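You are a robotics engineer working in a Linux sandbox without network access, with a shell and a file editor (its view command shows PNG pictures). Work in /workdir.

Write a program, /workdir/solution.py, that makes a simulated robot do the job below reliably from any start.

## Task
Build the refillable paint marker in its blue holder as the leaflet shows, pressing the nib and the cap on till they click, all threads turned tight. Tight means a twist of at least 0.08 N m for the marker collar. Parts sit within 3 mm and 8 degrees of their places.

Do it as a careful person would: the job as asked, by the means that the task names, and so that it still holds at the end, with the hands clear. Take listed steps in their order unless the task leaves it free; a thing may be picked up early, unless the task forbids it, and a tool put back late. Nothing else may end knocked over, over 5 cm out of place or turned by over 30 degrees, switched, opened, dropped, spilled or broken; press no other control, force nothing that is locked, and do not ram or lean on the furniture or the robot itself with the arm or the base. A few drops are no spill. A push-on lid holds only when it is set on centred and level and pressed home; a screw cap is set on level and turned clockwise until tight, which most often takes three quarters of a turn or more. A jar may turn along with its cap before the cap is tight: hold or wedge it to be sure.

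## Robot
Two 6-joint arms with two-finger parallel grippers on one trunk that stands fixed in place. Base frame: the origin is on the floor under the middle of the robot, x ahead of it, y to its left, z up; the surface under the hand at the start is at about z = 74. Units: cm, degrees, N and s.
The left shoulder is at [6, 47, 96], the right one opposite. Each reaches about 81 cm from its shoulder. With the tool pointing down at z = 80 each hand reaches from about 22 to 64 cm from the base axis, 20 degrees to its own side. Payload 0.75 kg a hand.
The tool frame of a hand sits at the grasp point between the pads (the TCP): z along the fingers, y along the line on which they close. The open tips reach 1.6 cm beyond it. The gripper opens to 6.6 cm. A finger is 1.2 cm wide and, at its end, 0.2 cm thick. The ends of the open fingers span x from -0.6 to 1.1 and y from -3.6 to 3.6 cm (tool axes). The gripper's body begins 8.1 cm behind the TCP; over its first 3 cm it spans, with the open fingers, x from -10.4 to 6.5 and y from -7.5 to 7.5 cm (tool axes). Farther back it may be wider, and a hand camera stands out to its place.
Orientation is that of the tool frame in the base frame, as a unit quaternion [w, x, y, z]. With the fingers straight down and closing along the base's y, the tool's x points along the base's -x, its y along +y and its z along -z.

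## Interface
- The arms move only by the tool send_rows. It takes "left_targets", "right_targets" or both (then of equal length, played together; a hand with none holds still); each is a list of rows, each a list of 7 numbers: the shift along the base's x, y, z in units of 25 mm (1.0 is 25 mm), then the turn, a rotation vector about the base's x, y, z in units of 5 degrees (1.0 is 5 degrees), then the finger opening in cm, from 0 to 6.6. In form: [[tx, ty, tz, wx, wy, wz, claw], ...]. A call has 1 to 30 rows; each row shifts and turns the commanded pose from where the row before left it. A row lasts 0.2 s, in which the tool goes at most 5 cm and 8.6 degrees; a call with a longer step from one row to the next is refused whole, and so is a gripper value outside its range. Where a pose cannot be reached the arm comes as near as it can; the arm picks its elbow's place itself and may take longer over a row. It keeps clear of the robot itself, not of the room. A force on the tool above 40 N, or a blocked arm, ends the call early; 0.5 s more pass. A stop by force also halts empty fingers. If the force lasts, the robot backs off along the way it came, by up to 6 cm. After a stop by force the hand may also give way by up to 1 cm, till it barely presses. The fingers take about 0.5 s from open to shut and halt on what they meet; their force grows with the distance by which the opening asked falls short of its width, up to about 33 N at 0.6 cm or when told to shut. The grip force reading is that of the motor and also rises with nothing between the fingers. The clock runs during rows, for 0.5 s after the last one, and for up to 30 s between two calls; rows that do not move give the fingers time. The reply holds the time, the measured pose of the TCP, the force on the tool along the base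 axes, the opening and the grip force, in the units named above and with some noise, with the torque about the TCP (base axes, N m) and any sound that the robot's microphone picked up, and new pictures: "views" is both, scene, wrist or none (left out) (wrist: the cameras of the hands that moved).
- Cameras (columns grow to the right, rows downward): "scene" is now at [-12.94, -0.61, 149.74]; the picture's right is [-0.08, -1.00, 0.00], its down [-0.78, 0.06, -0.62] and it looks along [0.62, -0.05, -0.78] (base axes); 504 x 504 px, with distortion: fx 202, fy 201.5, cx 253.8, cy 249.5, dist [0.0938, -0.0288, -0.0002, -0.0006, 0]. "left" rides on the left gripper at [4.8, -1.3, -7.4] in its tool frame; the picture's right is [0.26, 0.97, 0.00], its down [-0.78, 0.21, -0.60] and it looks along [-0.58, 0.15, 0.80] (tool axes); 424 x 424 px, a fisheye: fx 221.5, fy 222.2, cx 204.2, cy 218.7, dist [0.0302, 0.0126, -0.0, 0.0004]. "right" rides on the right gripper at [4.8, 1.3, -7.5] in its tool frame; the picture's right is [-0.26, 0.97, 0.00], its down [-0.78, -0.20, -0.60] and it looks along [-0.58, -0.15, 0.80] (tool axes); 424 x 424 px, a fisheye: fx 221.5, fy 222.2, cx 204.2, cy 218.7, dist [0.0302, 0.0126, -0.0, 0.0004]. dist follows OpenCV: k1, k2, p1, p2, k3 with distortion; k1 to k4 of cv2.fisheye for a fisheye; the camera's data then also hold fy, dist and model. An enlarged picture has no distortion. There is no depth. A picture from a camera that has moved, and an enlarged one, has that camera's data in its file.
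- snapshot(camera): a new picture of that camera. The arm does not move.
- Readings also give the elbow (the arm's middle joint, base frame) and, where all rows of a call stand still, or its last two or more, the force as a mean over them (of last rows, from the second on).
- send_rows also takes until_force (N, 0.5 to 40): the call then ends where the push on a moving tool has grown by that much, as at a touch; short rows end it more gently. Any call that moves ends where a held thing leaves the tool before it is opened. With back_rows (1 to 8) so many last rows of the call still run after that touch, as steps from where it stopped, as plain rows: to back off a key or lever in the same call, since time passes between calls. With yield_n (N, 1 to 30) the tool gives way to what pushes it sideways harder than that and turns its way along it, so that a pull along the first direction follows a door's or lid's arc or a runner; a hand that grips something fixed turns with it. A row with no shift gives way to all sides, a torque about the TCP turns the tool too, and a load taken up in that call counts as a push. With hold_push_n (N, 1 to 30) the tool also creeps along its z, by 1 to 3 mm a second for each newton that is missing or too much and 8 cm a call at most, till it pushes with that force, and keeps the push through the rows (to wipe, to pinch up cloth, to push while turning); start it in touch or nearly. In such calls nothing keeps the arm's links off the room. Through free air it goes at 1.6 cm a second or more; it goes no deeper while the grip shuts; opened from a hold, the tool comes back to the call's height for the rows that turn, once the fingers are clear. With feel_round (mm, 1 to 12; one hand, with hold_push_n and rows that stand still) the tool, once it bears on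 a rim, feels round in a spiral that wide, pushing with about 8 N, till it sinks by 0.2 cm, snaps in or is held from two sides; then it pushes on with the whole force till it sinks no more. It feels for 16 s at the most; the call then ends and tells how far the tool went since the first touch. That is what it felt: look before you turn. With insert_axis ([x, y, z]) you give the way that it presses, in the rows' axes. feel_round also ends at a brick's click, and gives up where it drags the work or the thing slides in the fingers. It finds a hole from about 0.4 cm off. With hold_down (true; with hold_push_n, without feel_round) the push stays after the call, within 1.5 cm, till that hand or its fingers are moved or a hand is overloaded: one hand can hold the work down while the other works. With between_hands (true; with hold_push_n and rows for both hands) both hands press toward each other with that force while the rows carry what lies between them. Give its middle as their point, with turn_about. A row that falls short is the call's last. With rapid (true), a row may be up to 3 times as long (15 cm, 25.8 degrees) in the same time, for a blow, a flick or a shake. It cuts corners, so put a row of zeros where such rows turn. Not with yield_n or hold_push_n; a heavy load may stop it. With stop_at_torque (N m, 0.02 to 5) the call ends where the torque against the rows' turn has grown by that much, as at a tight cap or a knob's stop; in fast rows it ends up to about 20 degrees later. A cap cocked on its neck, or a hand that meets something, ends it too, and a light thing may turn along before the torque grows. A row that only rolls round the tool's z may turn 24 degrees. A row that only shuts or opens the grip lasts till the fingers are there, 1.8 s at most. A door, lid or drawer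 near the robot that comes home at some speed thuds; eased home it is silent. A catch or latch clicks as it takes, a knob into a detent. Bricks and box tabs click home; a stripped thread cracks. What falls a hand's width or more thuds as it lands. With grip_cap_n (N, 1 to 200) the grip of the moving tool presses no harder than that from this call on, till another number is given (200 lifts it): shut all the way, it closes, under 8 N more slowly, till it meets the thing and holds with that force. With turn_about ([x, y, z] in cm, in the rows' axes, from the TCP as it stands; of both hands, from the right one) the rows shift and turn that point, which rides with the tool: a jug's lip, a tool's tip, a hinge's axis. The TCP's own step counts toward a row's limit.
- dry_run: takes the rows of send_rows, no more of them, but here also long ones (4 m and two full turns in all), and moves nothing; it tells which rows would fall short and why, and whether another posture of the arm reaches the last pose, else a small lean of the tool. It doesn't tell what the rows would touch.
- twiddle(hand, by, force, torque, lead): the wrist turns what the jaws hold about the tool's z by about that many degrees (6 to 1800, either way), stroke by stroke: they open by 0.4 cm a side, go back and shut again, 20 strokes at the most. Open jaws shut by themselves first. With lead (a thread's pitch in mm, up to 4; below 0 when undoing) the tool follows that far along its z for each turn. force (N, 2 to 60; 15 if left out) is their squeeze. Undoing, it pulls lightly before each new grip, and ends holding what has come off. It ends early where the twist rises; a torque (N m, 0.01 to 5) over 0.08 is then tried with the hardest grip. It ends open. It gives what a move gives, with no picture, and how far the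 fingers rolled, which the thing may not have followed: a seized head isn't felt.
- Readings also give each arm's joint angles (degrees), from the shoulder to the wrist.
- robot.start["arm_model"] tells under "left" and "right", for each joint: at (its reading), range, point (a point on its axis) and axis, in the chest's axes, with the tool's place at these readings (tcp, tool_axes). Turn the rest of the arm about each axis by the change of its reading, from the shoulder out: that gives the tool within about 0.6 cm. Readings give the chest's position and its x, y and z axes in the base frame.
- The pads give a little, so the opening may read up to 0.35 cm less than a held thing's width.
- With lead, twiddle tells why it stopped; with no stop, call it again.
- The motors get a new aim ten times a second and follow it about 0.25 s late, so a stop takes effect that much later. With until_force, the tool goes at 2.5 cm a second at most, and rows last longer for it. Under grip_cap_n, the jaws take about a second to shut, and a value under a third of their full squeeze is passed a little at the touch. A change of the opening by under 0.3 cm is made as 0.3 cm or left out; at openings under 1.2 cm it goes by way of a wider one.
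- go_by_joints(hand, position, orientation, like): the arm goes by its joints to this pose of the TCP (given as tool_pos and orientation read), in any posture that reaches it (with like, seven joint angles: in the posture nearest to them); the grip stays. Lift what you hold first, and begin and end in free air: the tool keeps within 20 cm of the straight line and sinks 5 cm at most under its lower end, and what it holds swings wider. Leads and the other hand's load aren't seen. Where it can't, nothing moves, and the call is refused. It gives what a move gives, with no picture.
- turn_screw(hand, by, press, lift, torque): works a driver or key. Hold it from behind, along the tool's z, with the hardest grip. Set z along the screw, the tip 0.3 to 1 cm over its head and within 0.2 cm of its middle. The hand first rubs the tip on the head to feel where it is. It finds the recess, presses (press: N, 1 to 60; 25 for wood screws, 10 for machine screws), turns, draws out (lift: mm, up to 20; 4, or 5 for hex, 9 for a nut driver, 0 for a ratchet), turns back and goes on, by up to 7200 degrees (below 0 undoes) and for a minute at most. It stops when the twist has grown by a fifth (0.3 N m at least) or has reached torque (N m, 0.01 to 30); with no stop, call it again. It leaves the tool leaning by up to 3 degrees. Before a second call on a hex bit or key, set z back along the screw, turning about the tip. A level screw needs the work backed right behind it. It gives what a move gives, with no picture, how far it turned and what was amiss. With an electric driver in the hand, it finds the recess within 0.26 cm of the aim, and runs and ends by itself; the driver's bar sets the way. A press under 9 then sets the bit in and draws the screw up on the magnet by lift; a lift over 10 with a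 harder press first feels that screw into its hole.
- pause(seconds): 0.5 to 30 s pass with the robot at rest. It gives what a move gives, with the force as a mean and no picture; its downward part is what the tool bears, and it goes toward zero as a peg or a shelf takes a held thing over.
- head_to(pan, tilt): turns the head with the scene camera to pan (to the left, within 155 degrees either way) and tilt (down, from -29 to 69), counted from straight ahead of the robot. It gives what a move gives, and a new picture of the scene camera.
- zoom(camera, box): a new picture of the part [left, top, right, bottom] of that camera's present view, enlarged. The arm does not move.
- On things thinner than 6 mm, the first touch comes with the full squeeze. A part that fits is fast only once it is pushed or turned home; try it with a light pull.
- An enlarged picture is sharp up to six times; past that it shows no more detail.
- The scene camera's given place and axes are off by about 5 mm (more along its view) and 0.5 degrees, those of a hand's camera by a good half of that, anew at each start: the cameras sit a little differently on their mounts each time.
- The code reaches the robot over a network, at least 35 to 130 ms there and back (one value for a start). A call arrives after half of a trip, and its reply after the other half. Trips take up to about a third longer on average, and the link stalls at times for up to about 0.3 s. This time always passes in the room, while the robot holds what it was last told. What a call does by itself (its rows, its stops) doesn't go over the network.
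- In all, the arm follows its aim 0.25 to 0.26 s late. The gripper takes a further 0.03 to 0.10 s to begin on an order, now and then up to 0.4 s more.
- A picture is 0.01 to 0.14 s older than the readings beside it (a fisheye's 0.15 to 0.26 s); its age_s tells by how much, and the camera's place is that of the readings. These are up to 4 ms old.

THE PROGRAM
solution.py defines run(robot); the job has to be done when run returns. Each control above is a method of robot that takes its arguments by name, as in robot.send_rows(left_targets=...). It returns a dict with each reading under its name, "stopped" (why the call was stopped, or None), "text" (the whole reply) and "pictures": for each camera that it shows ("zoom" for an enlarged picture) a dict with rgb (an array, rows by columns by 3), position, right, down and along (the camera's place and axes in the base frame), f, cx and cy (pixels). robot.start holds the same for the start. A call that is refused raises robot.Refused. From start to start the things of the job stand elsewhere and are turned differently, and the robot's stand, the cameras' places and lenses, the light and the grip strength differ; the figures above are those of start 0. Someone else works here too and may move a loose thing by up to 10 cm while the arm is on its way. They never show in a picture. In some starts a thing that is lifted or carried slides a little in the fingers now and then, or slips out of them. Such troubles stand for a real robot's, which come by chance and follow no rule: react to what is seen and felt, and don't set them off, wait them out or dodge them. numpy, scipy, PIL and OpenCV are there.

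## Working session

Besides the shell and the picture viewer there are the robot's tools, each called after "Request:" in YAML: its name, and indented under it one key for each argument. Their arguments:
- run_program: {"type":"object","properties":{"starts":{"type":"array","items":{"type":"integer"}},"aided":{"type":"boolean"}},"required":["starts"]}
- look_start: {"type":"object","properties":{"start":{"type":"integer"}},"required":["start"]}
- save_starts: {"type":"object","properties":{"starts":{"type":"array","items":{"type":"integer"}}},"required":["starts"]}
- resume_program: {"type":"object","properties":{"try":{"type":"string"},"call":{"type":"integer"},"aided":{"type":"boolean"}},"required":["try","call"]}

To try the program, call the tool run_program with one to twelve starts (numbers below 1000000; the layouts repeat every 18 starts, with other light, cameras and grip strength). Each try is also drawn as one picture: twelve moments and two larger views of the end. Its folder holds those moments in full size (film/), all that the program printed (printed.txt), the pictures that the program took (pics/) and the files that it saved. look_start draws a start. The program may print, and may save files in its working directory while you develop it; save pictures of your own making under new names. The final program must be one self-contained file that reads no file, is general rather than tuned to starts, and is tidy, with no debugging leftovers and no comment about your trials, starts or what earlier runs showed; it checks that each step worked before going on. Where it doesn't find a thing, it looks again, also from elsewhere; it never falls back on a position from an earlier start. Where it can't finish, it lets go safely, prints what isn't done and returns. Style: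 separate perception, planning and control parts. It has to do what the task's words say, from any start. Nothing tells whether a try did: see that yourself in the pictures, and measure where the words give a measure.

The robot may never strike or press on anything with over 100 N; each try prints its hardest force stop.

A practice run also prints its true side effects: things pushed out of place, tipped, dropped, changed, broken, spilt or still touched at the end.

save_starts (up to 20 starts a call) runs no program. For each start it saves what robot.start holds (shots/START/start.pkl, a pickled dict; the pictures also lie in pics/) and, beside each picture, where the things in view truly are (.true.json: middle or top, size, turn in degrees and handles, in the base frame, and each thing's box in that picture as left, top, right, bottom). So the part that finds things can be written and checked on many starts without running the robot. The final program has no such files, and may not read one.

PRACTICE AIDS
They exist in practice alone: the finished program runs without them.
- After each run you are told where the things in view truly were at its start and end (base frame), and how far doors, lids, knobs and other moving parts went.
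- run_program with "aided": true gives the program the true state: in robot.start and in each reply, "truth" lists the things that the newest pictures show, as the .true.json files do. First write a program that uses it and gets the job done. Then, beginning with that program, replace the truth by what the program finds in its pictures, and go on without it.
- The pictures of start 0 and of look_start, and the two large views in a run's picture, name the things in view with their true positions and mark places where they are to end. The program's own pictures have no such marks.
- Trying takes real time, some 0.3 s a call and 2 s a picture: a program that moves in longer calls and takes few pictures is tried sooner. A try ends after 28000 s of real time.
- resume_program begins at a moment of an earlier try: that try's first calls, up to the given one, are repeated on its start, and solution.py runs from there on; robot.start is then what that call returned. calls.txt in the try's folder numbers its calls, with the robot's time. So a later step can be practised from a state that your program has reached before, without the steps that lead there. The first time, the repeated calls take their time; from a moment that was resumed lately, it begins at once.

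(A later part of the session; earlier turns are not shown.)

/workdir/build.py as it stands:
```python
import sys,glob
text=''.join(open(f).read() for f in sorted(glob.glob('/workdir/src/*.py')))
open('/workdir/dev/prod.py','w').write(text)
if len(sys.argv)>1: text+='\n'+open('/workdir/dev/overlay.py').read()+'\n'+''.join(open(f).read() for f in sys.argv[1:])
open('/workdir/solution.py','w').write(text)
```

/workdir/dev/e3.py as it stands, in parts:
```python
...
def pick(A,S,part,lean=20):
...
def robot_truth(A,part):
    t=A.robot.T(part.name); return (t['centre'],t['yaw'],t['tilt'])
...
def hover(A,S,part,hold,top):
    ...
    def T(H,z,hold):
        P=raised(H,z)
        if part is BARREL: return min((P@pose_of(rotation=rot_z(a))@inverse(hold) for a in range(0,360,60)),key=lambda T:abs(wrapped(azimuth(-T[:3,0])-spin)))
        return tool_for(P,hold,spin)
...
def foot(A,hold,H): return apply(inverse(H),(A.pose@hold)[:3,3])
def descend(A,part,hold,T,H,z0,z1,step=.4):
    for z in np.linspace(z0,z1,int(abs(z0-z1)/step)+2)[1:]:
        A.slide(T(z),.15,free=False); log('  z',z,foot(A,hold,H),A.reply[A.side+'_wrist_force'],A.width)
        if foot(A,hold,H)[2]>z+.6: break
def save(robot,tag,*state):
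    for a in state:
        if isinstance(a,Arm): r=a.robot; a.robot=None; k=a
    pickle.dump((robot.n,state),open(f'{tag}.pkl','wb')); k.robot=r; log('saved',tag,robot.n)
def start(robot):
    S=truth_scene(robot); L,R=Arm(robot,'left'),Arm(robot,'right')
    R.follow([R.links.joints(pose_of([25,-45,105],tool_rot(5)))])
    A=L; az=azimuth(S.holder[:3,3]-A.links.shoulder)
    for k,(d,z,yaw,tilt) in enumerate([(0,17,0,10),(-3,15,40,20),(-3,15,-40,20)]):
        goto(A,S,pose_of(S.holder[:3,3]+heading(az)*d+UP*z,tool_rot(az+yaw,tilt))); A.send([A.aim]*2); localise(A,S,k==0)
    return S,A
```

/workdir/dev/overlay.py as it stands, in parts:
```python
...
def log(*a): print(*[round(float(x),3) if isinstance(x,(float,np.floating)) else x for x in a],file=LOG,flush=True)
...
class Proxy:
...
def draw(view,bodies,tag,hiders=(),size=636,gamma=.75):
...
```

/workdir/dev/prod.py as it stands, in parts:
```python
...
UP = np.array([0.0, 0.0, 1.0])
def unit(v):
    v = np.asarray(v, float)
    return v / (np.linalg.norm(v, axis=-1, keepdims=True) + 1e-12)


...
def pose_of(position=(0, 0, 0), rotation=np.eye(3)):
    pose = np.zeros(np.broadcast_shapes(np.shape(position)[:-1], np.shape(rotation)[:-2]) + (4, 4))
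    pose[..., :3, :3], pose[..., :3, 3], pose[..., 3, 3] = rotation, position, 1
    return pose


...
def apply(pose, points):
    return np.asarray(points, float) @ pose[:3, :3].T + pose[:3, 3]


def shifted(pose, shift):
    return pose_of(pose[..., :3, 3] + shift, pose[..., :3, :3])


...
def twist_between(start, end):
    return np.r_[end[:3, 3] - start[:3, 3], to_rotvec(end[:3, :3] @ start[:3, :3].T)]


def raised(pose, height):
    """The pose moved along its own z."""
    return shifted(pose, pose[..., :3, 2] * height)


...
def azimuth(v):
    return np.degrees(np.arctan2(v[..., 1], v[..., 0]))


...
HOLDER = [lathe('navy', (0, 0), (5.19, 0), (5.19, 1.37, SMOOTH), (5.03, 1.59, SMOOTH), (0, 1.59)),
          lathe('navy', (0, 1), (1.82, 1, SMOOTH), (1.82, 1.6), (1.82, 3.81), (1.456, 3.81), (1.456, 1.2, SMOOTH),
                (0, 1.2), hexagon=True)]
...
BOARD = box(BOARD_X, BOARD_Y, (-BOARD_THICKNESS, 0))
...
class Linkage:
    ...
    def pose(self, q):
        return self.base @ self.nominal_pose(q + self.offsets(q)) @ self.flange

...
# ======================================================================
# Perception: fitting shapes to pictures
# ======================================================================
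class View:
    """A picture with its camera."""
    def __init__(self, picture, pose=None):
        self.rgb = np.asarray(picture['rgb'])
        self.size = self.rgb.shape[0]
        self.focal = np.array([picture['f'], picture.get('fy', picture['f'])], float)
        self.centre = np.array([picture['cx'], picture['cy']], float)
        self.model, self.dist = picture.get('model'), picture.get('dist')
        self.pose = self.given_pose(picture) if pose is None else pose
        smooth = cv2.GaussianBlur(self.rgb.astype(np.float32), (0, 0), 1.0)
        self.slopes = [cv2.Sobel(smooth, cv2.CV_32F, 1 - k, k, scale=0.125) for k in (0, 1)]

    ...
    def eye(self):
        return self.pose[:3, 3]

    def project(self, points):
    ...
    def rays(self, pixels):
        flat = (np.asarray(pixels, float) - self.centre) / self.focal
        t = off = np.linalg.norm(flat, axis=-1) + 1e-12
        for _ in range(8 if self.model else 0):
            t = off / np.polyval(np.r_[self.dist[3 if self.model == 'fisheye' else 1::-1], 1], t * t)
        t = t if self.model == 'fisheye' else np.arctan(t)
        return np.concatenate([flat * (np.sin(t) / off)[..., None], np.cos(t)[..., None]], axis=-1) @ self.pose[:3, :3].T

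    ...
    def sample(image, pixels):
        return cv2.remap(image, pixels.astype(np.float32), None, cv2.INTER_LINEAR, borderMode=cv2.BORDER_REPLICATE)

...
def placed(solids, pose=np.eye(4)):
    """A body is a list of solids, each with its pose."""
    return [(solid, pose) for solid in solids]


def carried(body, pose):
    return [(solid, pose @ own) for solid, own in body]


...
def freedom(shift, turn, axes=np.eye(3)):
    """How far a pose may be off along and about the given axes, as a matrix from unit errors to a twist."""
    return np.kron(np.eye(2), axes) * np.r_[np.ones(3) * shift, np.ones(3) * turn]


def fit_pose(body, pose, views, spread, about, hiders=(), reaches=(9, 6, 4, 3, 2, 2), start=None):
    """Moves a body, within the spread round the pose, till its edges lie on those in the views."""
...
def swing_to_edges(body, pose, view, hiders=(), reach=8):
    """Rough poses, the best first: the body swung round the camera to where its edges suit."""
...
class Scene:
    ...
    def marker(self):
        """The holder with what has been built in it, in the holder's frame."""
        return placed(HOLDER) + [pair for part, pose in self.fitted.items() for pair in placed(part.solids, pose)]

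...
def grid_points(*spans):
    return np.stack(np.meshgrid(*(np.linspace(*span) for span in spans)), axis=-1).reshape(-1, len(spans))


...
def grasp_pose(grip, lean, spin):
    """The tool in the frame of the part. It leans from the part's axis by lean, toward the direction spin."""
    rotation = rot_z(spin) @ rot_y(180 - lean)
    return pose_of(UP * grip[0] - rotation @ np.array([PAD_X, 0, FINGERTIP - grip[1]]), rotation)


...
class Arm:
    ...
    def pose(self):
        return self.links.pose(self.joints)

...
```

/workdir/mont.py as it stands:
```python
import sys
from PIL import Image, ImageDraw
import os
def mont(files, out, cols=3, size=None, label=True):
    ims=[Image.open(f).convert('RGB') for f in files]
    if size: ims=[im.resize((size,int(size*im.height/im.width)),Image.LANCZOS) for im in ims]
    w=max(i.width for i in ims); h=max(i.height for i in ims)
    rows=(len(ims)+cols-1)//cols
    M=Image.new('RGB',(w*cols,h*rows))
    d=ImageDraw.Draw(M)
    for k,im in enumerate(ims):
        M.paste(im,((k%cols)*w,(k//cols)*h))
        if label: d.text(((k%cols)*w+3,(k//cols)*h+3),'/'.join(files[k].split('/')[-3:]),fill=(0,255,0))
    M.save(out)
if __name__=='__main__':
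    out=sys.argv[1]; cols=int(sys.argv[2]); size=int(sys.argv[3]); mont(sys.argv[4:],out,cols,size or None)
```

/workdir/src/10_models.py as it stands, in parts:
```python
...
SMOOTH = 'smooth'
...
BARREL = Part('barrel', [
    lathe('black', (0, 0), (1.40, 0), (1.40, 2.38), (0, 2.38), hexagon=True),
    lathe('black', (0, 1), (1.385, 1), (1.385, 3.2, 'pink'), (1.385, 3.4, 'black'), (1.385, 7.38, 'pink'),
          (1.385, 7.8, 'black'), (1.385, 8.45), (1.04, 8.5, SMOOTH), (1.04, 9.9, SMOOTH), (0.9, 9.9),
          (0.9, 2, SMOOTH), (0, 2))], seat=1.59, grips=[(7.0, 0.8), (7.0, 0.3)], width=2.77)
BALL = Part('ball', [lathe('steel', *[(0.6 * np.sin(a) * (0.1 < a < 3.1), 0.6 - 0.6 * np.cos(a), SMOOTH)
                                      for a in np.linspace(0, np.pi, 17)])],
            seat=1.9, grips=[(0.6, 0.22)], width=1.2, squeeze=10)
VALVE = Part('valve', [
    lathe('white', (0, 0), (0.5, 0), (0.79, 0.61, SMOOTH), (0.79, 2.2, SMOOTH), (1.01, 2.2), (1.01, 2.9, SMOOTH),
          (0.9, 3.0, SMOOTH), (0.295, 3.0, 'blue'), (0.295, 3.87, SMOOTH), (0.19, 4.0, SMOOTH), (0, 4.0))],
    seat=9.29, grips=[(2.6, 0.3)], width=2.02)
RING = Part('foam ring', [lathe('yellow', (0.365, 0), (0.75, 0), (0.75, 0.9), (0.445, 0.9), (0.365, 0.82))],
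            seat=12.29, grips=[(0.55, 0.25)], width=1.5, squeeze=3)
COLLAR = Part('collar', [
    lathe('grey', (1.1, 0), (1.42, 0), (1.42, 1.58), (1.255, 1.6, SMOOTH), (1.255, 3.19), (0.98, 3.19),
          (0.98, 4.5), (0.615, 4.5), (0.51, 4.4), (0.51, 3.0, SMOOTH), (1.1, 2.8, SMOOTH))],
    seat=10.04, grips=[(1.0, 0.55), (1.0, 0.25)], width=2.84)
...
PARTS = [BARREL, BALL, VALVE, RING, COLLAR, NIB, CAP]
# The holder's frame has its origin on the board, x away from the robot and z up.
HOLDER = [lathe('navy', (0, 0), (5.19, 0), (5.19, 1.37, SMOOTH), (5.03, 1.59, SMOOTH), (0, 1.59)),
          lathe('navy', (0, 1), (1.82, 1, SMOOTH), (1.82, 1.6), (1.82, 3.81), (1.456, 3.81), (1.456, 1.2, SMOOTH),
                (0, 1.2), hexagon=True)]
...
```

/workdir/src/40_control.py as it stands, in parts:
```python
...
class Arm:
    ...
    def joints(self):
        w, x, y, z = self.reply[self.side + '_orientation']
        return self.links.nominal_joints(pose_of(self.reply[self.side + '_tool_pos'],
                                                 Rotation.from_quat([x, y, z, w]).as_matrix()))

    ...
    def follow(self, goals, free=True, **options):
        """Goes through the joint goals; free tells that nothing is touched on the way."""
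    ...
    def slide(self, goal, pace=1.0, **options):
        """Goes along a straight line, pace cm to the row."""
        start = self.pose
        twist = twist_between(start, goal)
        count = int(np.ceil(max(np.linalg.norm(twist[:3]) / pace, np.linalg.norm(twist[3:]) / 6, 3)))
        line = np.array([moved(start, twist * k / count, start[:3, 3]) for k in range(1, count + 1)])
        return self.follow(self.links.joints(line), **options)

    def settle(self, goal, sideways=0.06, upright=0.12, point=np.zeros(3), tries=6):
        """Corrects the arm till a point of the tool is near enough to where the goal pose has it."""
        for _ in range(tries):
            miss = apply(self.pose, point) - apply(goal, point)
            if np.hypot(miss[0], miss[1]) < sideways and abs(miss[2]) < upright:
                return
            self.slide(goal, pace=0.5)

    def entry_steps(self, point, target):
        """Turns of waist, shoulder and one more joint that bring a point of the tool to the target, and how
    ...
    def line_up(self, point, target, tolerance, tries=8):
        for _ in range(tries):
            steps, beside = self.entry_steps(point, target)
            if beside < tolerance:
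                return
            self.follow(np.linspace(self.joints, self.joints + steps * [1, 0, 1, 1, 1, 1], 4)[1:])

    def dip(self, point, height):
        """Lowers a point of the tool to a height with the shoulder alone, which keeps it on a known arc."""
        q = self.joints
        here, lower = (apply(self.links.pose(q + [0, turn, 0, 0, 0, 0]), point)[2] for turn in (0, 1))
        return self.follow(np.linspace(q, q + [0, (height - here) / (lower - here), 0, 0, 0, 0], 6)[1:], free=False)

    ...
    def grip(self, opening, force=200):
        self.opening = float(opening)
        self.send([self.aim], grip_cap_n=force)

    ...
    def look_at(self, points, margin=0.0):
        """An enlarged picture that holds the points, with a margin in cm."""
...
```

```bash
cd /workdir; tail -n +9 runs/014_start7/log.txt
```

```text
held barrel 0.693 [ 0.03 -0.05 -0.11  0.63 -0.36 -0.18] [0.01 0.02 0.02 0.13 0.12 0.66]
loc 0.821 [-0.   -0.02 -0.04 -0.12  0.09 -0.11]
held barrel 0.711 [-0.04  0.01  0.01 -0.12 -0.29 -0.14] [0.01 0.02 0.02 0.2  0.16 1.11]
marker 0.81 [ 0.04  0.06  0.14 -0.24 -0.3  -0.01] [0.01 0.01 0.02 0.18 0.17 0.29]
enter [0 0] calls 4 beside 0.022 [ 0.1  -0.08  4.19] -> [0.04 0.01 3.67] 0.079 rim [-0.9, 1.5, 1.2]
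enter [0 0] calls 9 beside 0.015 [ 0.14 -0.15  4.41] -> [ 0.15 -0.1   3.85] 0.179 rim [-4.4, 3.9, 5.6]
enter [0 0] calls 7 beside 0.009 [ 0.13 -0.15  4.42] -> [-0.07  0.07  3.35] 0.055 IN [-2.2, 1.6, 0.3]
enter [0 0] calls 5 beside 0.02 [ 0.13 -0.11  4.33] -> [-0.06  0.02  3.47] 0.068 IN [-0.3, 0.5, 1.2]
enter [0 0] calls 4 beside 0.03 [ 0.11 -0.16  4.43] -> [-0.07  0.03  3.31] 0.111 IN [-3.0, 3.5, 1.4]
enter [0 0] calls 6 beside 0.02 [ 0.17 -0.18  4.54] -> [-0.09 -0.01  3.39] 0.12 IN [-2.1, 2.5, 0.4]
enter [0.08 0.  ] calls 10 beside 0.057 [ 0.22 -0.23  4.57] -> [ 0.22 -0.18  3.89] 0.218 rim [-0.6, 1.2, 5.5]
enter [-0.08  0.  ] calls 5 beside 0.032 [ 0.05 -0.13  4.3 ] -> [-0.08  0.01  3.47] 0.109 IN [-2.3, 1.6, 1.5]
enter [0.   0.08] calls 10 beside 0.064 [ 0.09 -0.06  4.48] -> [-0.14  0.13  3.42] 0.072 IN [-4.1, 3.5, -0.1]
enter [ 0.   -0.08] calls 11 beside 0.074 [ 0.12 -0.28  4.35] -> [ 0.04 -0.23  3.86] 0.151 rim [-3.1, 4.7, 4.5]
enter [0.15 0.  ] calls 6 beside 0.01 [ 0.29 -0.15  4.47] -> [0.27 0.02 3.88] 0.114 rim [-4.2, 3.8, 5.8]
enter [-0.15  0.  ] calls 3 beside 0.03 [-0.06 -0.07  4.23] -> [-0.08  0.    3.77] 0.076 rim [-5.0, 4.2, 4.0]
enter [0.   0.15] calls 4 beside 0.032 [0.14 0.03 4.32] -> [0.17 0.09 3.87] 0.178 rim [-2.7, 2.9, 3.2]
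enter [ 0.   -0.15] calls 4 beside 0.017 [ 0.15 -0.3   4.44] -> [ 0.12 -0.21  3.83] 0.142 rim [-4.4, 5.1, 6.3]
enter [0 0] calls 6 beside 0.029 [ 0.13 -0.13  4.28] -> [ 0.07 -0.07  3.82] 0.104 rim [-2.5, 3.7, 5.1]
enter [0 0] calls 7 beside 0.02 [ 0.08 -0.1   4.25] -> [ 0.12 -0.14  3.84] 0.182 rim [-3.5, 4.6, 7.2]
enter [0 0] calls 10 beside 0.04 [ 0.04 -0.06  4.15] -> [-0.14  0.14  3.46] 0.083 IN [0.3, 0.6, 1.5]
  z 3.012 [-0.11  0.13  2.75] [1.1, -0.6, 1.4] 2.62
  z 2.625 [-0.14  0.17  2.36] [-2.1, 2.3, 1.7] 2.62
  z 2.237 [-0.12  0.17  2.05] [0.5, 0.6, 2.5] 2.62
  z 1.85 [-0.1   0.14  1.78] [0.5, -0.7, 2.3] 2.62
  z 1.462 [-0.1   0.    1.68] [-5.8, 7.1, 5.0] 2.62
  z 1.075 [ 0.06 -0.13  1.61] [-2.3, 3.2, 12.4] 2.6
  z 0.688 [ 0.11 -0.28  1.63] [-4.5, 5.8, 13.6] 2.6
([39.6, 7.4, 81.8], -93.0, 2)
([39.5, 7.5, 81.7], -92.0, 0)
```

```bash
cd /workdir; ls runs/014_start7/pics | head -30; cat > tmp/a.py <<'E'
exec(open('/workdir/dev/prod.py').read()); exec(open('/workdir/dev/overlay.py').read())
import json,glob
def loadpic(fn):
    fn=fn.replace('.png','').replace('.json','')
    d=json.load(open(fn+'.json')); d['rgb']=cv2.imread(fn+'.png')[...,::-1].copy(); return d
def cmp(w,z):
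    g=np.stack(np.meshgrid(np.arange(424.),np.arange(424.)),-1)
    W=w.sample(w.rgb.astype(np.float32),w.project(w.eye+z.rays(g))); Z=cv2.GaussianBlur(z.rgb.astype(np.float32),(0,0),z.focal[0]/w.focal[0]*.6)
    f=lambda a:(lambda x:x-cv2.GaussianBlur(x,(0,0),15))(a.mean(2))
    M=np.eye(2,3,dtype=np.float32); cc,M=cv2.findTransformECC(f(Z),f(W),M,cv2.MOTION_AFFINE,(3,100,1e-6),None,1)
    print(round(cc,3),'zoom',round(z.focal[0]/w.focal[0],2),'scale',((M[:,:2]-np.eye(2))*100).ravel(),'shift at mid',M@[212,212,1]-212,np.abs(w.pose-z.pose).max().round(4))
R=pickle.load(open('/workdir/runs/007_start7/rec.pkl','rb'))
for t,r in R[:24]:
    if len(t)==2 and t[1]=='full': w=View(r['pictures'][t[0]])
    elif 'zoom' in r.get('pictures',{}): cmp(w,View(r['pictures']['zoom']))
print({k:v for k,v in R[1][1]['pictures']['right'].items() if k!='rgb'})
E
python3 build.py; cd tmp; python3 a.py
```

```text
000_left.json
000_left.png
000_right.json
000_right.png
000_scene.json
000_scene.png
006_left.json
006_left.png
010_left.json
010_left.png
013_left.json
013_left.png
017_zoom.json
017_zoom.png
033_zoom.json
033_zoom.png
038_left.json
038_left.png
039_zoom.json
039_zoom.png
181_left.json
181_left.png
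184_left.json
184_left.png
0.941 zoom 3.49 scale [ 0.01 -0.53 -0.16 -0.27] shift at mid [-1.15 -1.88] 0.02
0.659 zoom 0.87 scale [-0.22  0.01  0.1   0.22] shift at mid [-0.24  0.22] 0.02
0.802 zoom 3.83 scale [-1.01  0.36 -0.03 -0.42] shift at mid [-2.46 -2.25] 0.02
0.907 zoom 4.26 scale [ 1.24  2.01 -0.01  1.41] shift at mid [-3.49 -3.36] 0.03
0.921 zoom 5.15 scale [0.65 1.39 0.3  1.77] shift at mid [-2.84 -2.54] 0.03
0.85 zoom 6.18 scale [-1.73  1.61  0.83 -1.18] shift at mid [-4.48 -5.75] 0.04
0.941 zoom 3.44 scale [ 0.12 -0.39 -0.07  1.58] shift at mid [-2.06 -3.03] 0.04
0.948 zoom 3.46 scale [-0.34 -0.67 -0.   -0.24] shift at mid [-1.77 -1.39] 0.0002
0.9 zoom 1.6 scale [-0.46 -0.08 -0.01 -0.11] shift at mid [-0.28 -0.19] 0.01
0.942 zoom 4.76 scale [-0.46  0.6  -0.03 -0.6 ] shift at mid [-3.87 -1.3 ] 0.01
0.385 zoom 1.17 scale [-1.24 -0.34  0.38 -0.19] shift at mid [ 1.77 -2.14] 0.01
0.913 zoom 4.16 scale [-0.35  1.42 -0.77  0.69] shift at mid [-2.38 -1.28] 0.01
0.923 zoom 5.19 scale [-0.23 -0.27 -0.66 -0.45] shift at mid [-2.09 -1.47] 0.01
0.862 zoom 5.97 scale [ 0.73 -0.79  0.45 -1.37] shift at mid [-2.83 -2.48] 0.01
0.801 zoom 2.84 scale [ 0.76 -0.3  -1.02 -0.25] shift at mid [ 0.2  -1.13] 0.01
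0.935 zoom 4.14 scale [ 0.02 -0.38 -0.42 -0.62] shift at mid [-1.74 -2.08] 0.01
0.959 zoom 1.78 scale [ 0.19 -0.08 -0.08  0.29] shift at mid [-0.34 -1.33] 0.01
0.843 zoom 3.48 scale [-0.3   0.43  0.87 -0.51] shift at mid [-1.74 -2.25] 0.01
0.93 zoom 4.2 scale [ 0.4  -1.11 -0.45 -0.5 ] shift at mid [ 0.33 -2.89] 0.01
0.843 zoom 6.0 scale [ 1.11  2.27 -0.45  0.33] shift at mid [-2.36 -3.48] 0.01
{'position': array([28.96, -4.31, 96.81]), 'right': array([-0.58,  0.81,  0.1 ]), 'down': array([0.5 , 0.26, 0.82]), 'along': array([ 0.64,  0.53, -0.56]), 'f': 221.5, 'cx': 204.2, 'cy': 218.7, 'fy': 222.2, 'dist': array([ 0.03,  0.01, -0.  ,  0.  ]), 'model': 'fisheye', 'age_s': 0.225}
```

```bash
cd /workdir; sed -i "s/self.centre = np.array(\[picture\['cx'\], picture\['cy'\]\], float)/self.centre = np.array([picture['cx'], picture['cy']], float) - 0.5/" src/20_perception.py; python3 build.py; cat > dev/off.py <<'E'
import os; os.chdir('/workdir/tmp')
exec(open('/workdir/dev/prod.py').read()); exec(open('/workdir/dev/overlay.py').read())
import json,glob
def loadpic(fn):
    fn=fn.replace('.png','').replace('.json','')
    d=json.load(open(fn+'.json')); d['rgb']=cv2.imread(fn+'.png')[...,::-1].copy(); return d
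def montage(ims,cols=3,fn='/workdir/tmp/m.png'):
    h=max(i.shape[0] for i in ims); w=max(i.shape[1] for i in ims)
    M=np.zeros((h*((len(ims)+cols-1)//cols),w*cols,3),np.uint8)
    for k,i in enumerate(ims): M[k//cols*h:k//cols*h+i.shape[0],k%cols*w:k%cols*w+i.shape[1]]=i
    cv2.imwrite(fn,M[...,::-1])
E
cat > tmp/a.py <<'E'
exec(open('/workdir/dev/off.py').read())
H=pose_of([39.5,7.5,75.2]); world=placed(HOLDER+[BOARD])
R=pickle.load(open('/workdir/runs/007_start7/rec.pkl','rb'))
for (t,r),(t2,r2) in zip(R,R[1:]):
    if len(t)==2 and t[1]=='full':
        v=View(r['pictures'][t[0]]); z=View(r2['pictures']['zoom'])
        f=max((fit_pose(world,s,[v],freedom(2,5),H[:3,3],(),(10,8,6,4,3,2,2)) for s in swing_to_edges(world,H,v)),key=lambda f:f.match)
        z.pose=v.pose; out=[]
        for body,vw in ((placed([BOARD]),v),(placed(HOLDER),v),(placed(HOLDER),z),(placed(HOLDER[1:]),z),(placed(HOLDER[:1]),z)):
            g=fit_pose(body,f.pose,[vw],freedom(.5,.3 if vw is z else 1),f.pose[:3,3],placed(HOLDER),(6,4,3,2,2)); out.append((g.pose[:3,3]-f.pose[:3,3])@unit(v.eye-f.pose[:3,3]))
        print(t,round(f.match,2),np.linalg.norm(v.eye-f.pose[:3,3]).round(1),np.array(out))
E
python3 tmp/a.py
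```

```text
('right', 'full') 0.81 26.7 [-0.    0.07  0.14  0.15  0.14]
('right', 'full') 0.68 25.4 [0.03 0.07 0.11 0.13 0.11]
('right', 'full') 0.77 28.6 [0.01 0.08 0.17 0.16 0.17]Traceback (most recent call last):
  File "/workdir/tmp/a.py", line 6, in <module>
    v=View(r['pictures'][t[0]]); z=View(r2['pictures']['zoom'])
                                        ~~~~~~~~~~~~~~^^^^^^^^
KeyError: 'zoom'
```

```bash
cd /workdir; python3 - <<'E'
s=open('src/10_models.py').read()
s=s.replace("(5.19, 0), (5.19, 1.37, SMOOTH), (5.03, 1.59, SMOOTH), (0, 1.59))","(5.21, 0), (5.21, 1.38, SMOOTH), (5.05, 1.6, SMOOTH), (0, 1.6))")
s=s.replace("(1.82, 1, SMOOTH), (1.82, 1.6), (1.82, 3.81), (1.456, 3.81), (1.456, 1.2, SMOOTH)","(1.83, 1, SMOOTH), (1.83, 1.61), (1.83, 3.82), (1.46, 3.82), (1.46, 1.2, SMOOTH)")
open('src/10_models.py','w').write(s)
s=open('dev/e3.py').read()
a=s.index('def save('); b=s.index('def start(')
s=s[:a]+s[b:]+'''
def enter(A,hold,T,H,mouth,off=(0,0),tol=.05,depth=.4):
    p=hold[:3,3]; tgt=apply(H,[*off,mouth]); n=A.robot.n
    A.slide(T(mouth+.45),.2); A.settle(T(mouth+.4),.3,.15,p,3); A.line_up(p,tgt,tol); b=A.entry_steps(p,tgt)[1]; f0=foot(A,hold,H)
    A.dip(p,tgt[2]-depth); f=foot(A,hold,H)
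    log('enter',np.array(off),'calls',A.robot.n-n,'beside',b,f0,'->',f,'IN' if f[2]<mouth-.15 else 'rim',A.reply[A.side+'_wrist_force'])
    return f[2]<mouth-.15
'''
open('dev/e3.py','w').write(s)
open('dev/overlay.py','a').write('''
import sys,types
def _mod():
    m=types.ModuleType(__name__); m.__dict__.update(globals()); sys.modules[__name__]=m
def save(robot,tag,*state):
    _mod()
    class P(pickle.Pickler):
        def persistent_id(s,o): return 'robot' if isinstance(o,Proxy) else o.name if isinstance(o,Part) else None
    with open(f'{tag}.pkl','wb') as f: P(f).dump((robot.n,state))
    log('saved',tag,robot.n)
def load(robot,fn):
    _mod()
    class U(pickle.Unpickler):
        def persistent_load(s,k): return robot if k=='robot' else [p for p in PARTS if p.name==k][0]
    robot.n,state=U(open(fn,'rb')).load(); return state
''')
E
cat > dev/e3b.py <<'E'
def done(robot,A,S,part,hold,H,opening):
    draw(A.look_at(apply(H,grid_points((-2,2,2),(-2,2,2),(part.seat-1,part.seat+part.height,2)))),[],'down '+part.name); log('held truth',robot_truth(A,part))
    A.grip(opening); A.slide(shifted(A.pose,UP*4)); 
    S.fitted[part]=raised(np.eye(4),part.seat)
    draw(A.look_at(apply(H,grid_points((-2,2,2),(-2,2,2),(part.seat-1,part.seat+part.height,2)))),[carried(S.marker(),H)],'end '+part.name); log('free truth',robot_truth(A,part))
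    save(robot,part.name.split()[-1],S,A)
def run(robot):
    robot=Proxy(robot); S,A=start(robot)
    part=BARREL; hold=pick(A,S,part); hold,T,H=hover(A,S,part,hold,3.81)
    for k in range(5):
        if enter(A,hold,T,H,3.81): break
    descend(A,part,hold,T,H,3.4,1.3,.8); done(robot,A,S,part,hold,H,4.2)
    part=BALL; hold=pick(A,S,part); hold,T,H=hover(A,S,part,hold,11.5)
    A.slide(T(11.6),.3); A.settle(T(11.5),.08,.08,hold[:3,3]); log(foot(A,hold,H)); part.seat=10.5; done(robot,A,S,part,hold,H,2.4); del S.fitted[BALL]
    cam=A.pose@A.mount; A.slide(shifted(A.pose,apply(H,UP*21)-cam[:3,3])); A.settle(shifted(A.pose,apply(H,UP*21)-(A.pose@A.mount)[:3,3]))
    draw(A.look_at(apply(H,grid_points((-1.2,1.2,2),(-1.2,1.2,2),(11.5,11.5,1)))),[],'bore')
    part=VALVE; hold=pick(A,S,part); hold,T,H=hover(A,S,part,hold,11.5)
    enter(A,hold,T,H,11.2,tol=.08); descend(A,part,hold,T,H,10.8,8.8,.5); done(robot,A,S,part,hold,H,3.2)
    part=RING; hold=pick(A,S,part); hold,T,H=hover(A,S,part,hold,13.3)
    enter(A,hold,T,H,13.25); descend(A,part,hold,T,H,12.8,12.2,.3); done(robot,A,S,part,hold,H,2.6)
    part=COLLAR; hold=pick(A,S,part); hold,T,H=hover(A,S,part,hold,13.3)
    enter(A,hold,T,H,12.3); descend(A,part,hold,T,H,11.9,10,.4); log(robot_truth(A,part)); save(robot,'collar_on',S,A,hold,H)
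    draw(A.look_at(apply(H,grid_points((-2,2,2),(-2,2,2),(part.seat-1,part.seat+part.height,2)))),[],'down '+part.name)
E
python3 build.py dev/e3.py dev/e3b.py
```

```text
(no output)
```

Request:
run_program:
  starts: [7]
  aided: true

```text
start 7: the program ran to its end; ended at 215 s after 172 calls; force stops 0; side effects: bm collar is still touched; picture: runs/015_start7/film.png
truly, at the start (base frame, cm): marker barrel middle [32.6, -5.2, 80.1], turned -84.0 degrees; mixing ball middle [27.5, 21.5, 76.8], turned 90.0 degrees; marker valve middle [30.6, 14.4, 77.2], turned 96.0 degrees; foam ring middle [46.6, 17.5, 75.6], turned -2.0 degrees; marker collar middle [27.2, -2.4, 77.4], turned -33.0 degrees; felt nib middle [35.4, 15.1, 76.8], turned 17.0 degrees; broad marker cap middle [44.0, -4.4, 78.0], turned 9.0 degrees; marker holder middle [39.5, 7.5, 77.1], turned -90.0 degrees; marker parts board middle [34.5, 7.5, 75.8], turned -90.0 degrees; marker leaflet middle [67.8, 12.0, 87.3], turned -75.0 degrees
truly, at the end (base frame, cm): marker barrel middle [39.6, 7.4, 81.8], turned -88.0 degrees; marker valve middle [39.7, 7.2, 86.5], turned 148.0 degrees; foam ring middle [39.6, 7.2, 88.0], turned -25.0 degrees; marker collar middle [39.7, 7.2, 88.5], turned 49.0 degrees; felt nib middle [35.4, 15.1, 76.8], turned 17.0 degrees; broad marker cap middle [44.0, -4.4, 78.0], turned 9.0 degrees; marker holder middle [39.5, 7.5, 77.1], turned -90.0 degrees; marker parts board middle [34.5, 7.5, 75.8], turned -90.0 degrees; marker leaflet middle [67.8, 12.0, 87.3], turned -75.0 degrees
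```

```bash
cd /workdir; cut -c1-150 runs/015_start7/log.txt | tail -n +5; ls runs/015_start7/*.jpg | wc -l
```

```text
refine barrel 0.75 [-0.05  0.08  0.12 -0.06 -0.21 -0.  ] [0.01 0.01 0.05 0.1  0.1  0.6 ]
at grasp [-0.03  0.03 -0.08  0.5   0.15 -0.04]
width 2.65 24.9 ([32.6, -5.2, 80.2], -84.0, 0)
lifted 2.65
held barrel 0.72 [-0.03  0.03 -0.1  -0.17 -0.31  0.13] [0.01 0.02 0.02 0.13 0.12 0.64]
loc 0.84 [ 0.02 -0.   -0.04 -0.09  0.06 -0.18]
held barrel 0.735 [-0.05  0.01 -0.   -0.14 -0.37 -0.2 ] [0.01 0.02 0.02 0.21 0.16 1.06]
marker 0.785 [ 0.    0.04  0.1  -0.12 -0.19  0.  ] [0.01 0.01 0.02 0.17 0.17 0.29]
enter [0 0] calls 8 beside 0.027 [ 0.1  -0.15  4.4 ] -> [-0.    0.01  3.58] IN [-1.6, 1.7, 1.3]
  z 2.7 [0.02 0.01 2.48] [0.7, -0.3, 1.1] 2.65
  z 2.0 [ 0.08 -0.08  2.03] [1.4, -0.6, 1.5] 2.65
  z 1.3 [ 0.14 -0.18  1.76] [-2.4, 1.3, 9.1] 2.65
held truth ([39.6, 7.3, 81.8], -90.0, 2)
free truth ([39.5, 7.5, 81.7], -90.0, 0)
saved barrel 45
cost 0.799 250.0
refine ball 0.959 [ 0.13  0.18  0.08 -0.    0.   -0.  ] [ 0.    0.02  0.03  0.3   0.3  10.  ]
at grasp [ 0.05  0.03  0.   -0.06 -0.16 -0.19]
width 1.07 9.5 ([27.8, 21.4, 77.0], 90.0, 19)
lifted 1.07
held ball 0.852 [ 0.12  0.02 -0.11 -0.04 -0.37  0.12] [0.   0.02 0.02 2.5  1.45 2.73]
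loc 0.782 [-0.02 -0.03 -0.01 -0.05 -0.07  0.13]
held ball 0.611 [-0.04  0.01  0.08  0.01  0.38 -0.04] [0.05 0.04 0.06 3.78 3.28 2.85]
marker 0.637 [-0.01  0.06  0.08 -0.03 -0.13 -0.01] [0.01 0.01 0.03 0.07 0.07 0.28]
[-0.06  0.04 11.46]
held truth ([39.4, 7.6, 87.2], 150.0, 19)
free truth ([39.4, 7.6, 77.8], 150.0, 19)
saved ball 77
cost 0.476 260.0
refine valve 0.96 [ 0.06  0.22  0.13 -0.19 -0.09  0.  ] [0.   0.01 0.02 0.14 0.11 9.94]
at grasp [ 0.04  0.   -0.   -0.05  0.05 -0.03]
width 1.9 24.9 ([30.6, 14.4, 77.2], 95.0, 2)
lifted 1.9
held valve 0.87 [-0.03 -0.06 -0.05  0.72 -0.23 -2.32] [0.   0.02 0.01 0.22 0.1  2.18]
loc 0.77 [ 0.    0.01 -0.02 -0.03 -0.19  0.06]
held valve 0.907 [ 0.01  0.    0.01  0.02  0.35 -0.07] [0.02 0.02 0.03 0.25 0.28 2.17]
marker 0.676 [-0.03  0.02  0.05 -0.1  -0.09 -0.01] [0.01 0.01 0.03 0.08 0.09 0.29]
enter [0 0] calls 3 beside 0.06 [-0.   -0.09 11.57] -> [-0.08  0.01 10.99] IN [0.2, -0.6, 2.3]
  z 10.4 [ 0.    0.16 10.42] [0.6, -1.3, 2.4] 1.9
  z 10.0 [ 0.16 -0.16 10.31] [1.3, -0.6, 2.0] 1.9
  z 9.6 [-0.06  0.13  9.63] [0.6, -1.6, 1.8] 1.9
  z 9.2 [0.05 0.   9.5 ] [-3.0, 4.8, 1.1] 1.9
  z 8.8 [ 0.21 -0.21  9.49] [-1.0, 2.9, 6.6] 1.9
held truth ([39.7, 7.2, 86.5], 146.0, 1)
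free truth ([39.5, 7.5, 86.5], 146.0, 0)
saved valve 112
cost 0.165 350.0
refine foam ring 0.851 [ 0.04 -0.02  0.24 -0.11 -0.25 -0.  ] [0.01 0.   0.02 0.21 0.21 9.93]
at grasp [-0.    0.01 -0.05 -0.09  0.08 -0.18]
width 1.27 3.7 ([46.7, 17.5, 75.7], 13.0, 1)
lifted 1.27
held foam ring 0.085 [-0.12 -0.04  0.17  0.   -2.81 -0.01] [0.06 0.01 0.05 0.8  1.1  2.53]
loc 0.836 [ 0.04  0.01  0.03  0.05  0.25 -0.04]
held foam ring 0.259 [ -0.07   0.03  -0.12  -0.06 -11.04   0.07] [0.04 0.03 0.04 0.95 1.08 2.87]
marker 0.643 [-0.05  0.02  0.07 -0.03 -0.35  0.01] [0.01 0.01 0.03 0.06 0.07 0.29]
enter [0 0] calls 10 beside 0.1 [ 0.06  0.05 13.68] -> [-0.09  0.17 12.82] IN [-2.1, 2.0, 1.7]
  z 12.6 [ 0.03 -0.08 12.62] [5.8, -7.0, -0.8] 1.27
  z 12.4 [ 0.05 -0.09 12.57] [5.9, -6.1, -0.9] 1.27
  z 12.2 [ 0.11 -0.18 12.51] [0.4, -2.5, 2.7] 1.27
held truth ([39.6, 7.4, 88.1], -26.0, 14)
free truth ([39.5, 7.5, 87.9], -26.0, 0)
saved ring 144
cost 0.469 230.0
refine collar 0.746 [ 0.03  0.14  0.09 -0.03 -0.03  0.  ] [ 0.01  0.01  0.02  0.16  0.13 10.  ]
at grasp [ 0.02 -0.02  0.07 -0.01  0.24  0.31]
width 2.67 24.5 ([27.2, -2.4, 77.5], -33.0, 1)
lifted 2.67
held collar 0.381 [-0.14  0.01  0.03  0.48 -2.88 -1.37] [0.01 0.01 0.02 0.31 0.22 2.31]
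loc 0.778 [ 0.03  0.03  0.   -0.04  0.06 -0.06]
held collar 0.451 [ 0.01  0.03  0.   -0.09  0.13  0.25] [0.02 0.01 0.02 0.37 0.35 2.32]
marker 0.752 [-0.04  0.    0.06  0.03 -0.22 -0.  ] [0.02 0.02 0.04 0.08 0.09 0.29]
enter [0 0] calls 9 beside 0.017 [ 0.05 -0.03 12.72] -> [ 0.02  0.1  12.03] IN [-2.1, 2.7, 0.3]
  z 11.52 [ 0.03 -0.07 11.68] [5.0, -5.7, -0.4] 2.67
  z 11.14 [ 0.04  0.01 11.2 ] [0.3, -1.6, 1.8] 2.67
  z 10.76 [ 0.12 -0.04 10.96] [1.2, -1.5, 6.7] 2.67
  z 10.38 [ 0.25 -0.18 10.97] [-0.4, 0.4, 8.5] 2.67
  z 10.0 [ 0.33 -0.28 10.99] [-1.0, 1.5, 11.5] 2.65
([39.7, 7.2, 88.5], 49.0, 2)
saved collar_on 171
30
```

```bash
cd /workdir/runs/015_start7; python3 ../../mont.py ../../tmp/m.png 4 390 d008* d009* d012* d013* d015* d019* d020* d021* d022* d024* d025* d026* d027* d028* d029* d030*; ls d0*
```

```text
d001_refine_barrel.jpg
d002_held_barrel.jpg
d003_held_barrel.jpg
d004_marker.jpg
d005_down_barrel.jpg
d006_end_barrel.jpg
d007_refine_ball.jpg
d008_held_ball.jpg
d009_held_ball.jpg
d010_marker.jpg
d011_down_ball.jpg
d012_end_ball.jpg
d013_bore.jpg
d014_refine_valve.jpg
d015_held_valve.jpg
d016_held_valve.jpg
d017_marker.jpg
d018_down_valve.jpg
d019_end_valve.jpg
d020_refine_foam_ring.jpg
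d021_held_foam_ring.jpg
d022_held_foam_ring.jpg
d023_marker.jpg
d024_down_foam_ring.jpg
d025_end_foam_ring.jpg
d026_refine_collar.jpg
d027_held_collar.jpg
d028_held_collar.jpg
d029_marker.jpg
d030_down_collar.jpg
```

View /workdir/tmp/m.png

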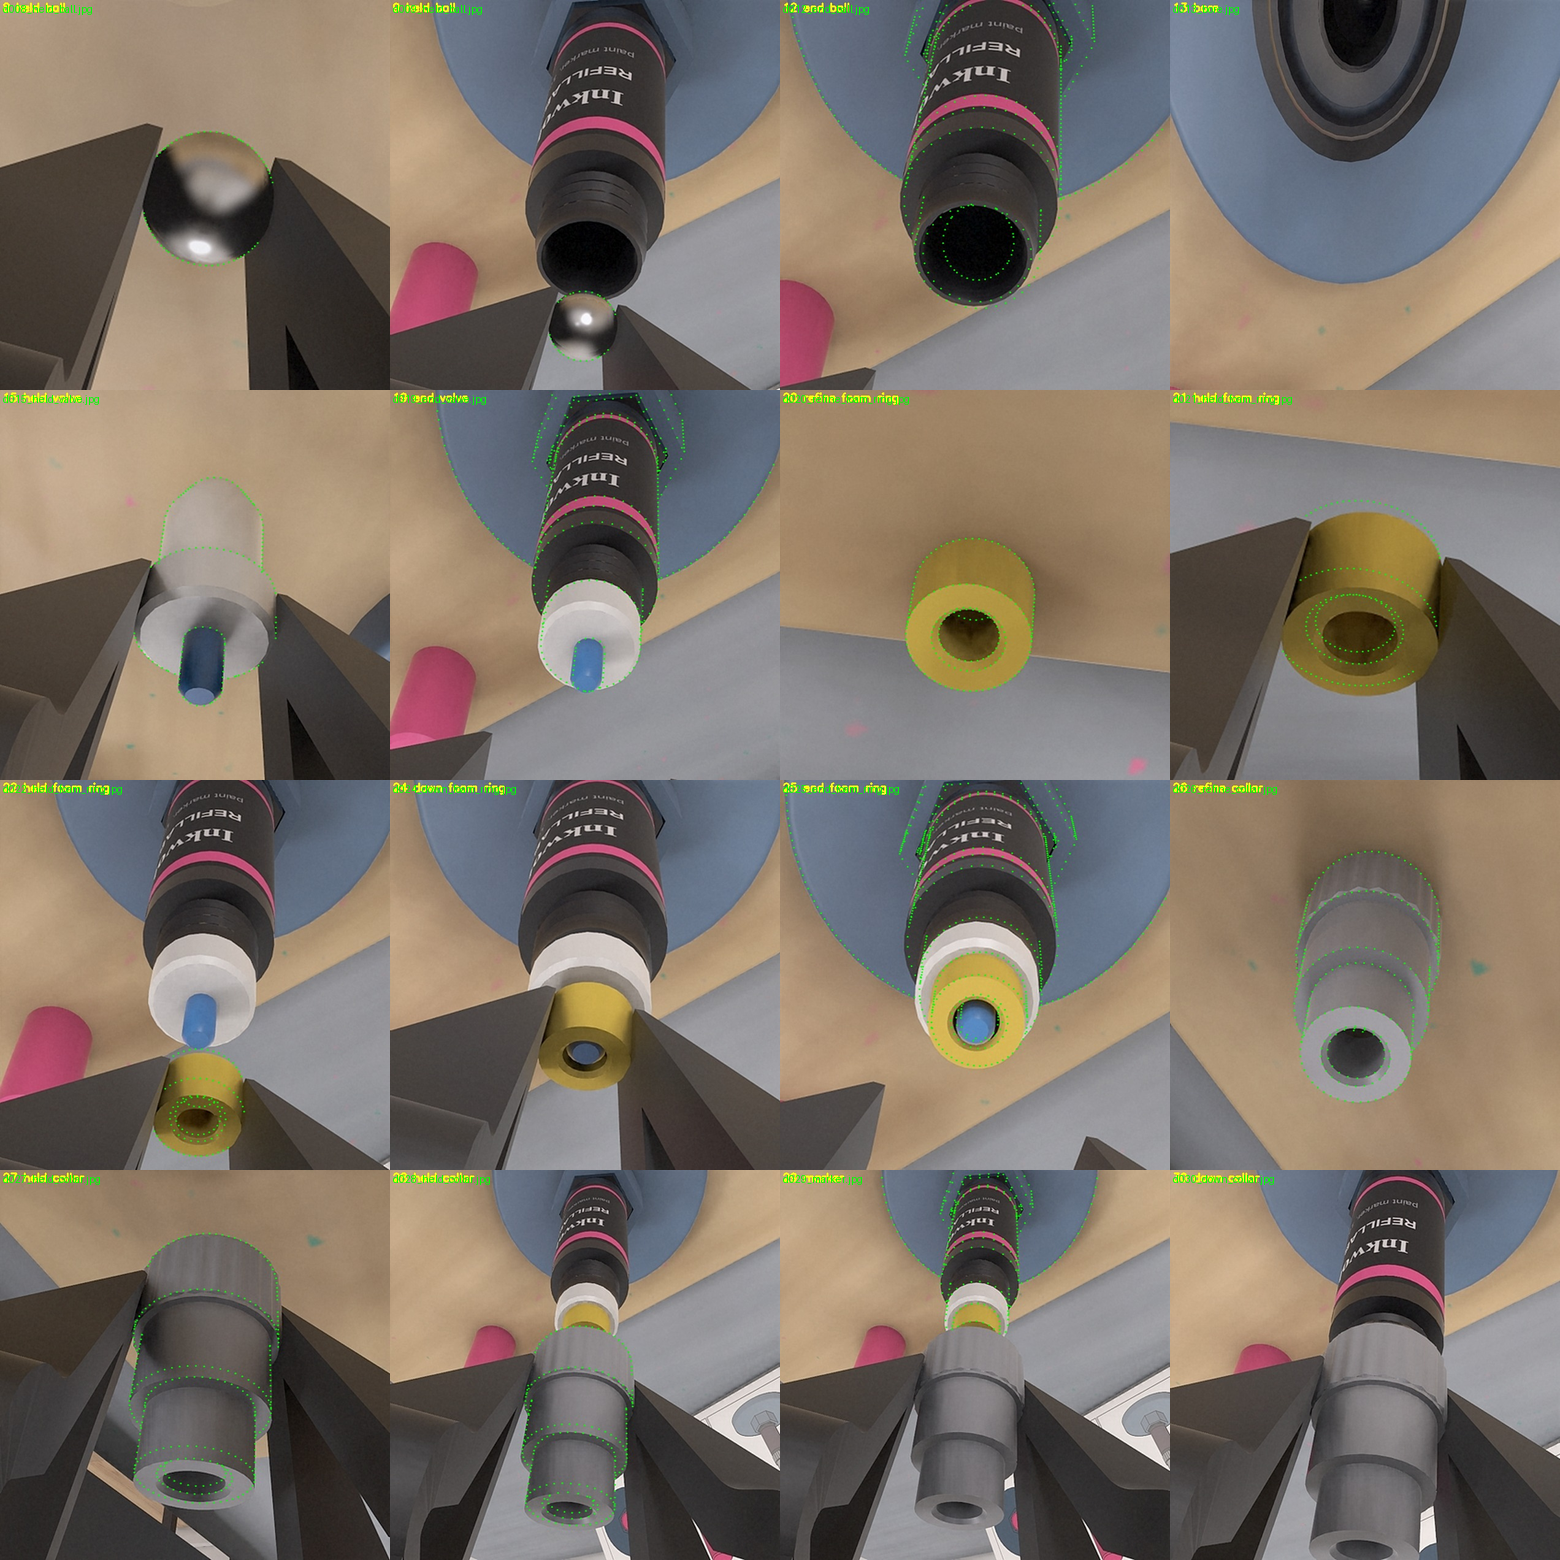

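```bash
cd /workdir; grep -n . runs/015_start7/calls.txt | sed -n '160,166p;168,175p' | cut -c1-120; cat > dev/e4.py <<'E'
def run(robot):
    robot=Proxy(robot); S,A,hold,H=load(robot,'/workdir/runs/015_start7/collar_on.pkl'); part=COLLAR
    A.slide(A.pose,free=False); A.grip(4.0); A.slide(shifted(A.pose,UP*.5)); log(robot_truth(A,part),robot_truth(A,BARREL))
    az=azimuth(S.holder[:3,3]-A.links.shoulder); z=11.0
    for stroke in range(8):
        G=lambda spin,z: raised(H,z)@grasp_pose(part.grips[0],12,spin)
        A.opening=4.0; A.follow(A.links.joints(np.array([G(s,z+.1) for s in np.linspace(azimuth(-A.pose[:3,0]),az+60,12)]))); A.settle(G(az+60,z),.08,.1)
        A.grip(0,8); log('stroke',stroke,'width',A.width,A.reply['left_gripper_force'])
        for k in range(3):
            sp=np.linspace(az+60-40*k,az+20-40*k,9)[1:]
            A.follow(A.links.joints(np.array([G(s,z-.05) for s in sp])),free=False)
            log('  ',twist_between(G(sp[-1],z),A.pose),'lag',A.aim-A.joints,A.reply['left_moment'],A.reply['left_wrist_force'])
        A.grip(4.0); draw(A.look_at(apply(H,grid_points((-2,2,2),(-2,2,2),(9,14,2)))),[],'stroke')
        t=robot_truth(A,part); log(t,robot_truth(A,BARREL),robot.T('holder')['yaw']); z=t[0][2]-2.25-75.2+.1
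        save(robot,f'stroke{stroke}',S,A,H)
E
python3 build.py dev/e3.py dev/e4.py
```

```text
160:160 199.1 s send_rows
161:161 200.2 s send_rows
162:162 201.4 s send_rows
163:163 202.7 s send_rows
164:164 203.9 s send_rows
165:165 205.1 s send_rows
166:166 206.7 s send_rows
168:168 209.6 s send_rows
169:169 210.8 s send_rows
170:170 212.2 s send_rows
171:171 214.4 s send_rows
172:172 214.5 s zoom
```

Request:
resume_program:
  try: "runs/015_start7"
  call: 171
  aided: true

```text
start 7: the program ran to its end; ended at 355 s after 73 calls; force stops 0; side effects: none; picture: runs/016_start7/film.png
truly, at the start (base frame, cm): marker barrel middle [32.6, -5.2, 80.1], turned -84.0 degrees; mixing ball middle [27.5, 21.5, 76.8], turned 90.0 degrees; marker valve middle [30.6, 14.4, 77.2], turned 96.0 degrees; foam ring middle [46.6, 17.5, 75.6], turned -2.0 degrees; marker collar middle [27.2, -2.4, 77.4], turned -33.0 degrees; felt nib middle [35.4, 15.1, 76.8], turned 17.0 degrees; broad marker cap middle [44.0, -4.4, 78.0], turned 9.0 degrees; marker holder middle [39.5, 7.5, 77.1], turned -90.0 degrees; marker parts board middle [34.5, 7.5, 75.8], turned -90.0 degrees; marker leaflet middle [67.8, 12.0, 87.3], turned -75.0 degrees
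truly, at the end (base frame, cm): marker barrel middle [39.5, 7.5, 81.7], turned -94.0 degrees; mixing ball middle [39.6, 7.3, 77.8], turned 163.0 degrees; marker valve middle [39.5, 7.6, 86.5], turned 142.0 degrees; foam ring middle [39.5, 7.6, 87.9], turned -29.0 degrees; marker collar middle [39.5, 7.5, 87.7], turned 178.0 degrees; felt nib middle [35.4, 15.1, 76.8], turned 17.0 degrees; broad marker cap middle [44.0, -4.4, 78.0], turned 9.0 degrees; marker holder middle [39.5, 7.5, 77.1], turned -90.0 degrees; marker parts board middle [34.5, 7.5, 75.8], turned -90.0 degrees; marker leaflet middle [67.8, 12.0, 87.3], turned -75.0 degrees
```

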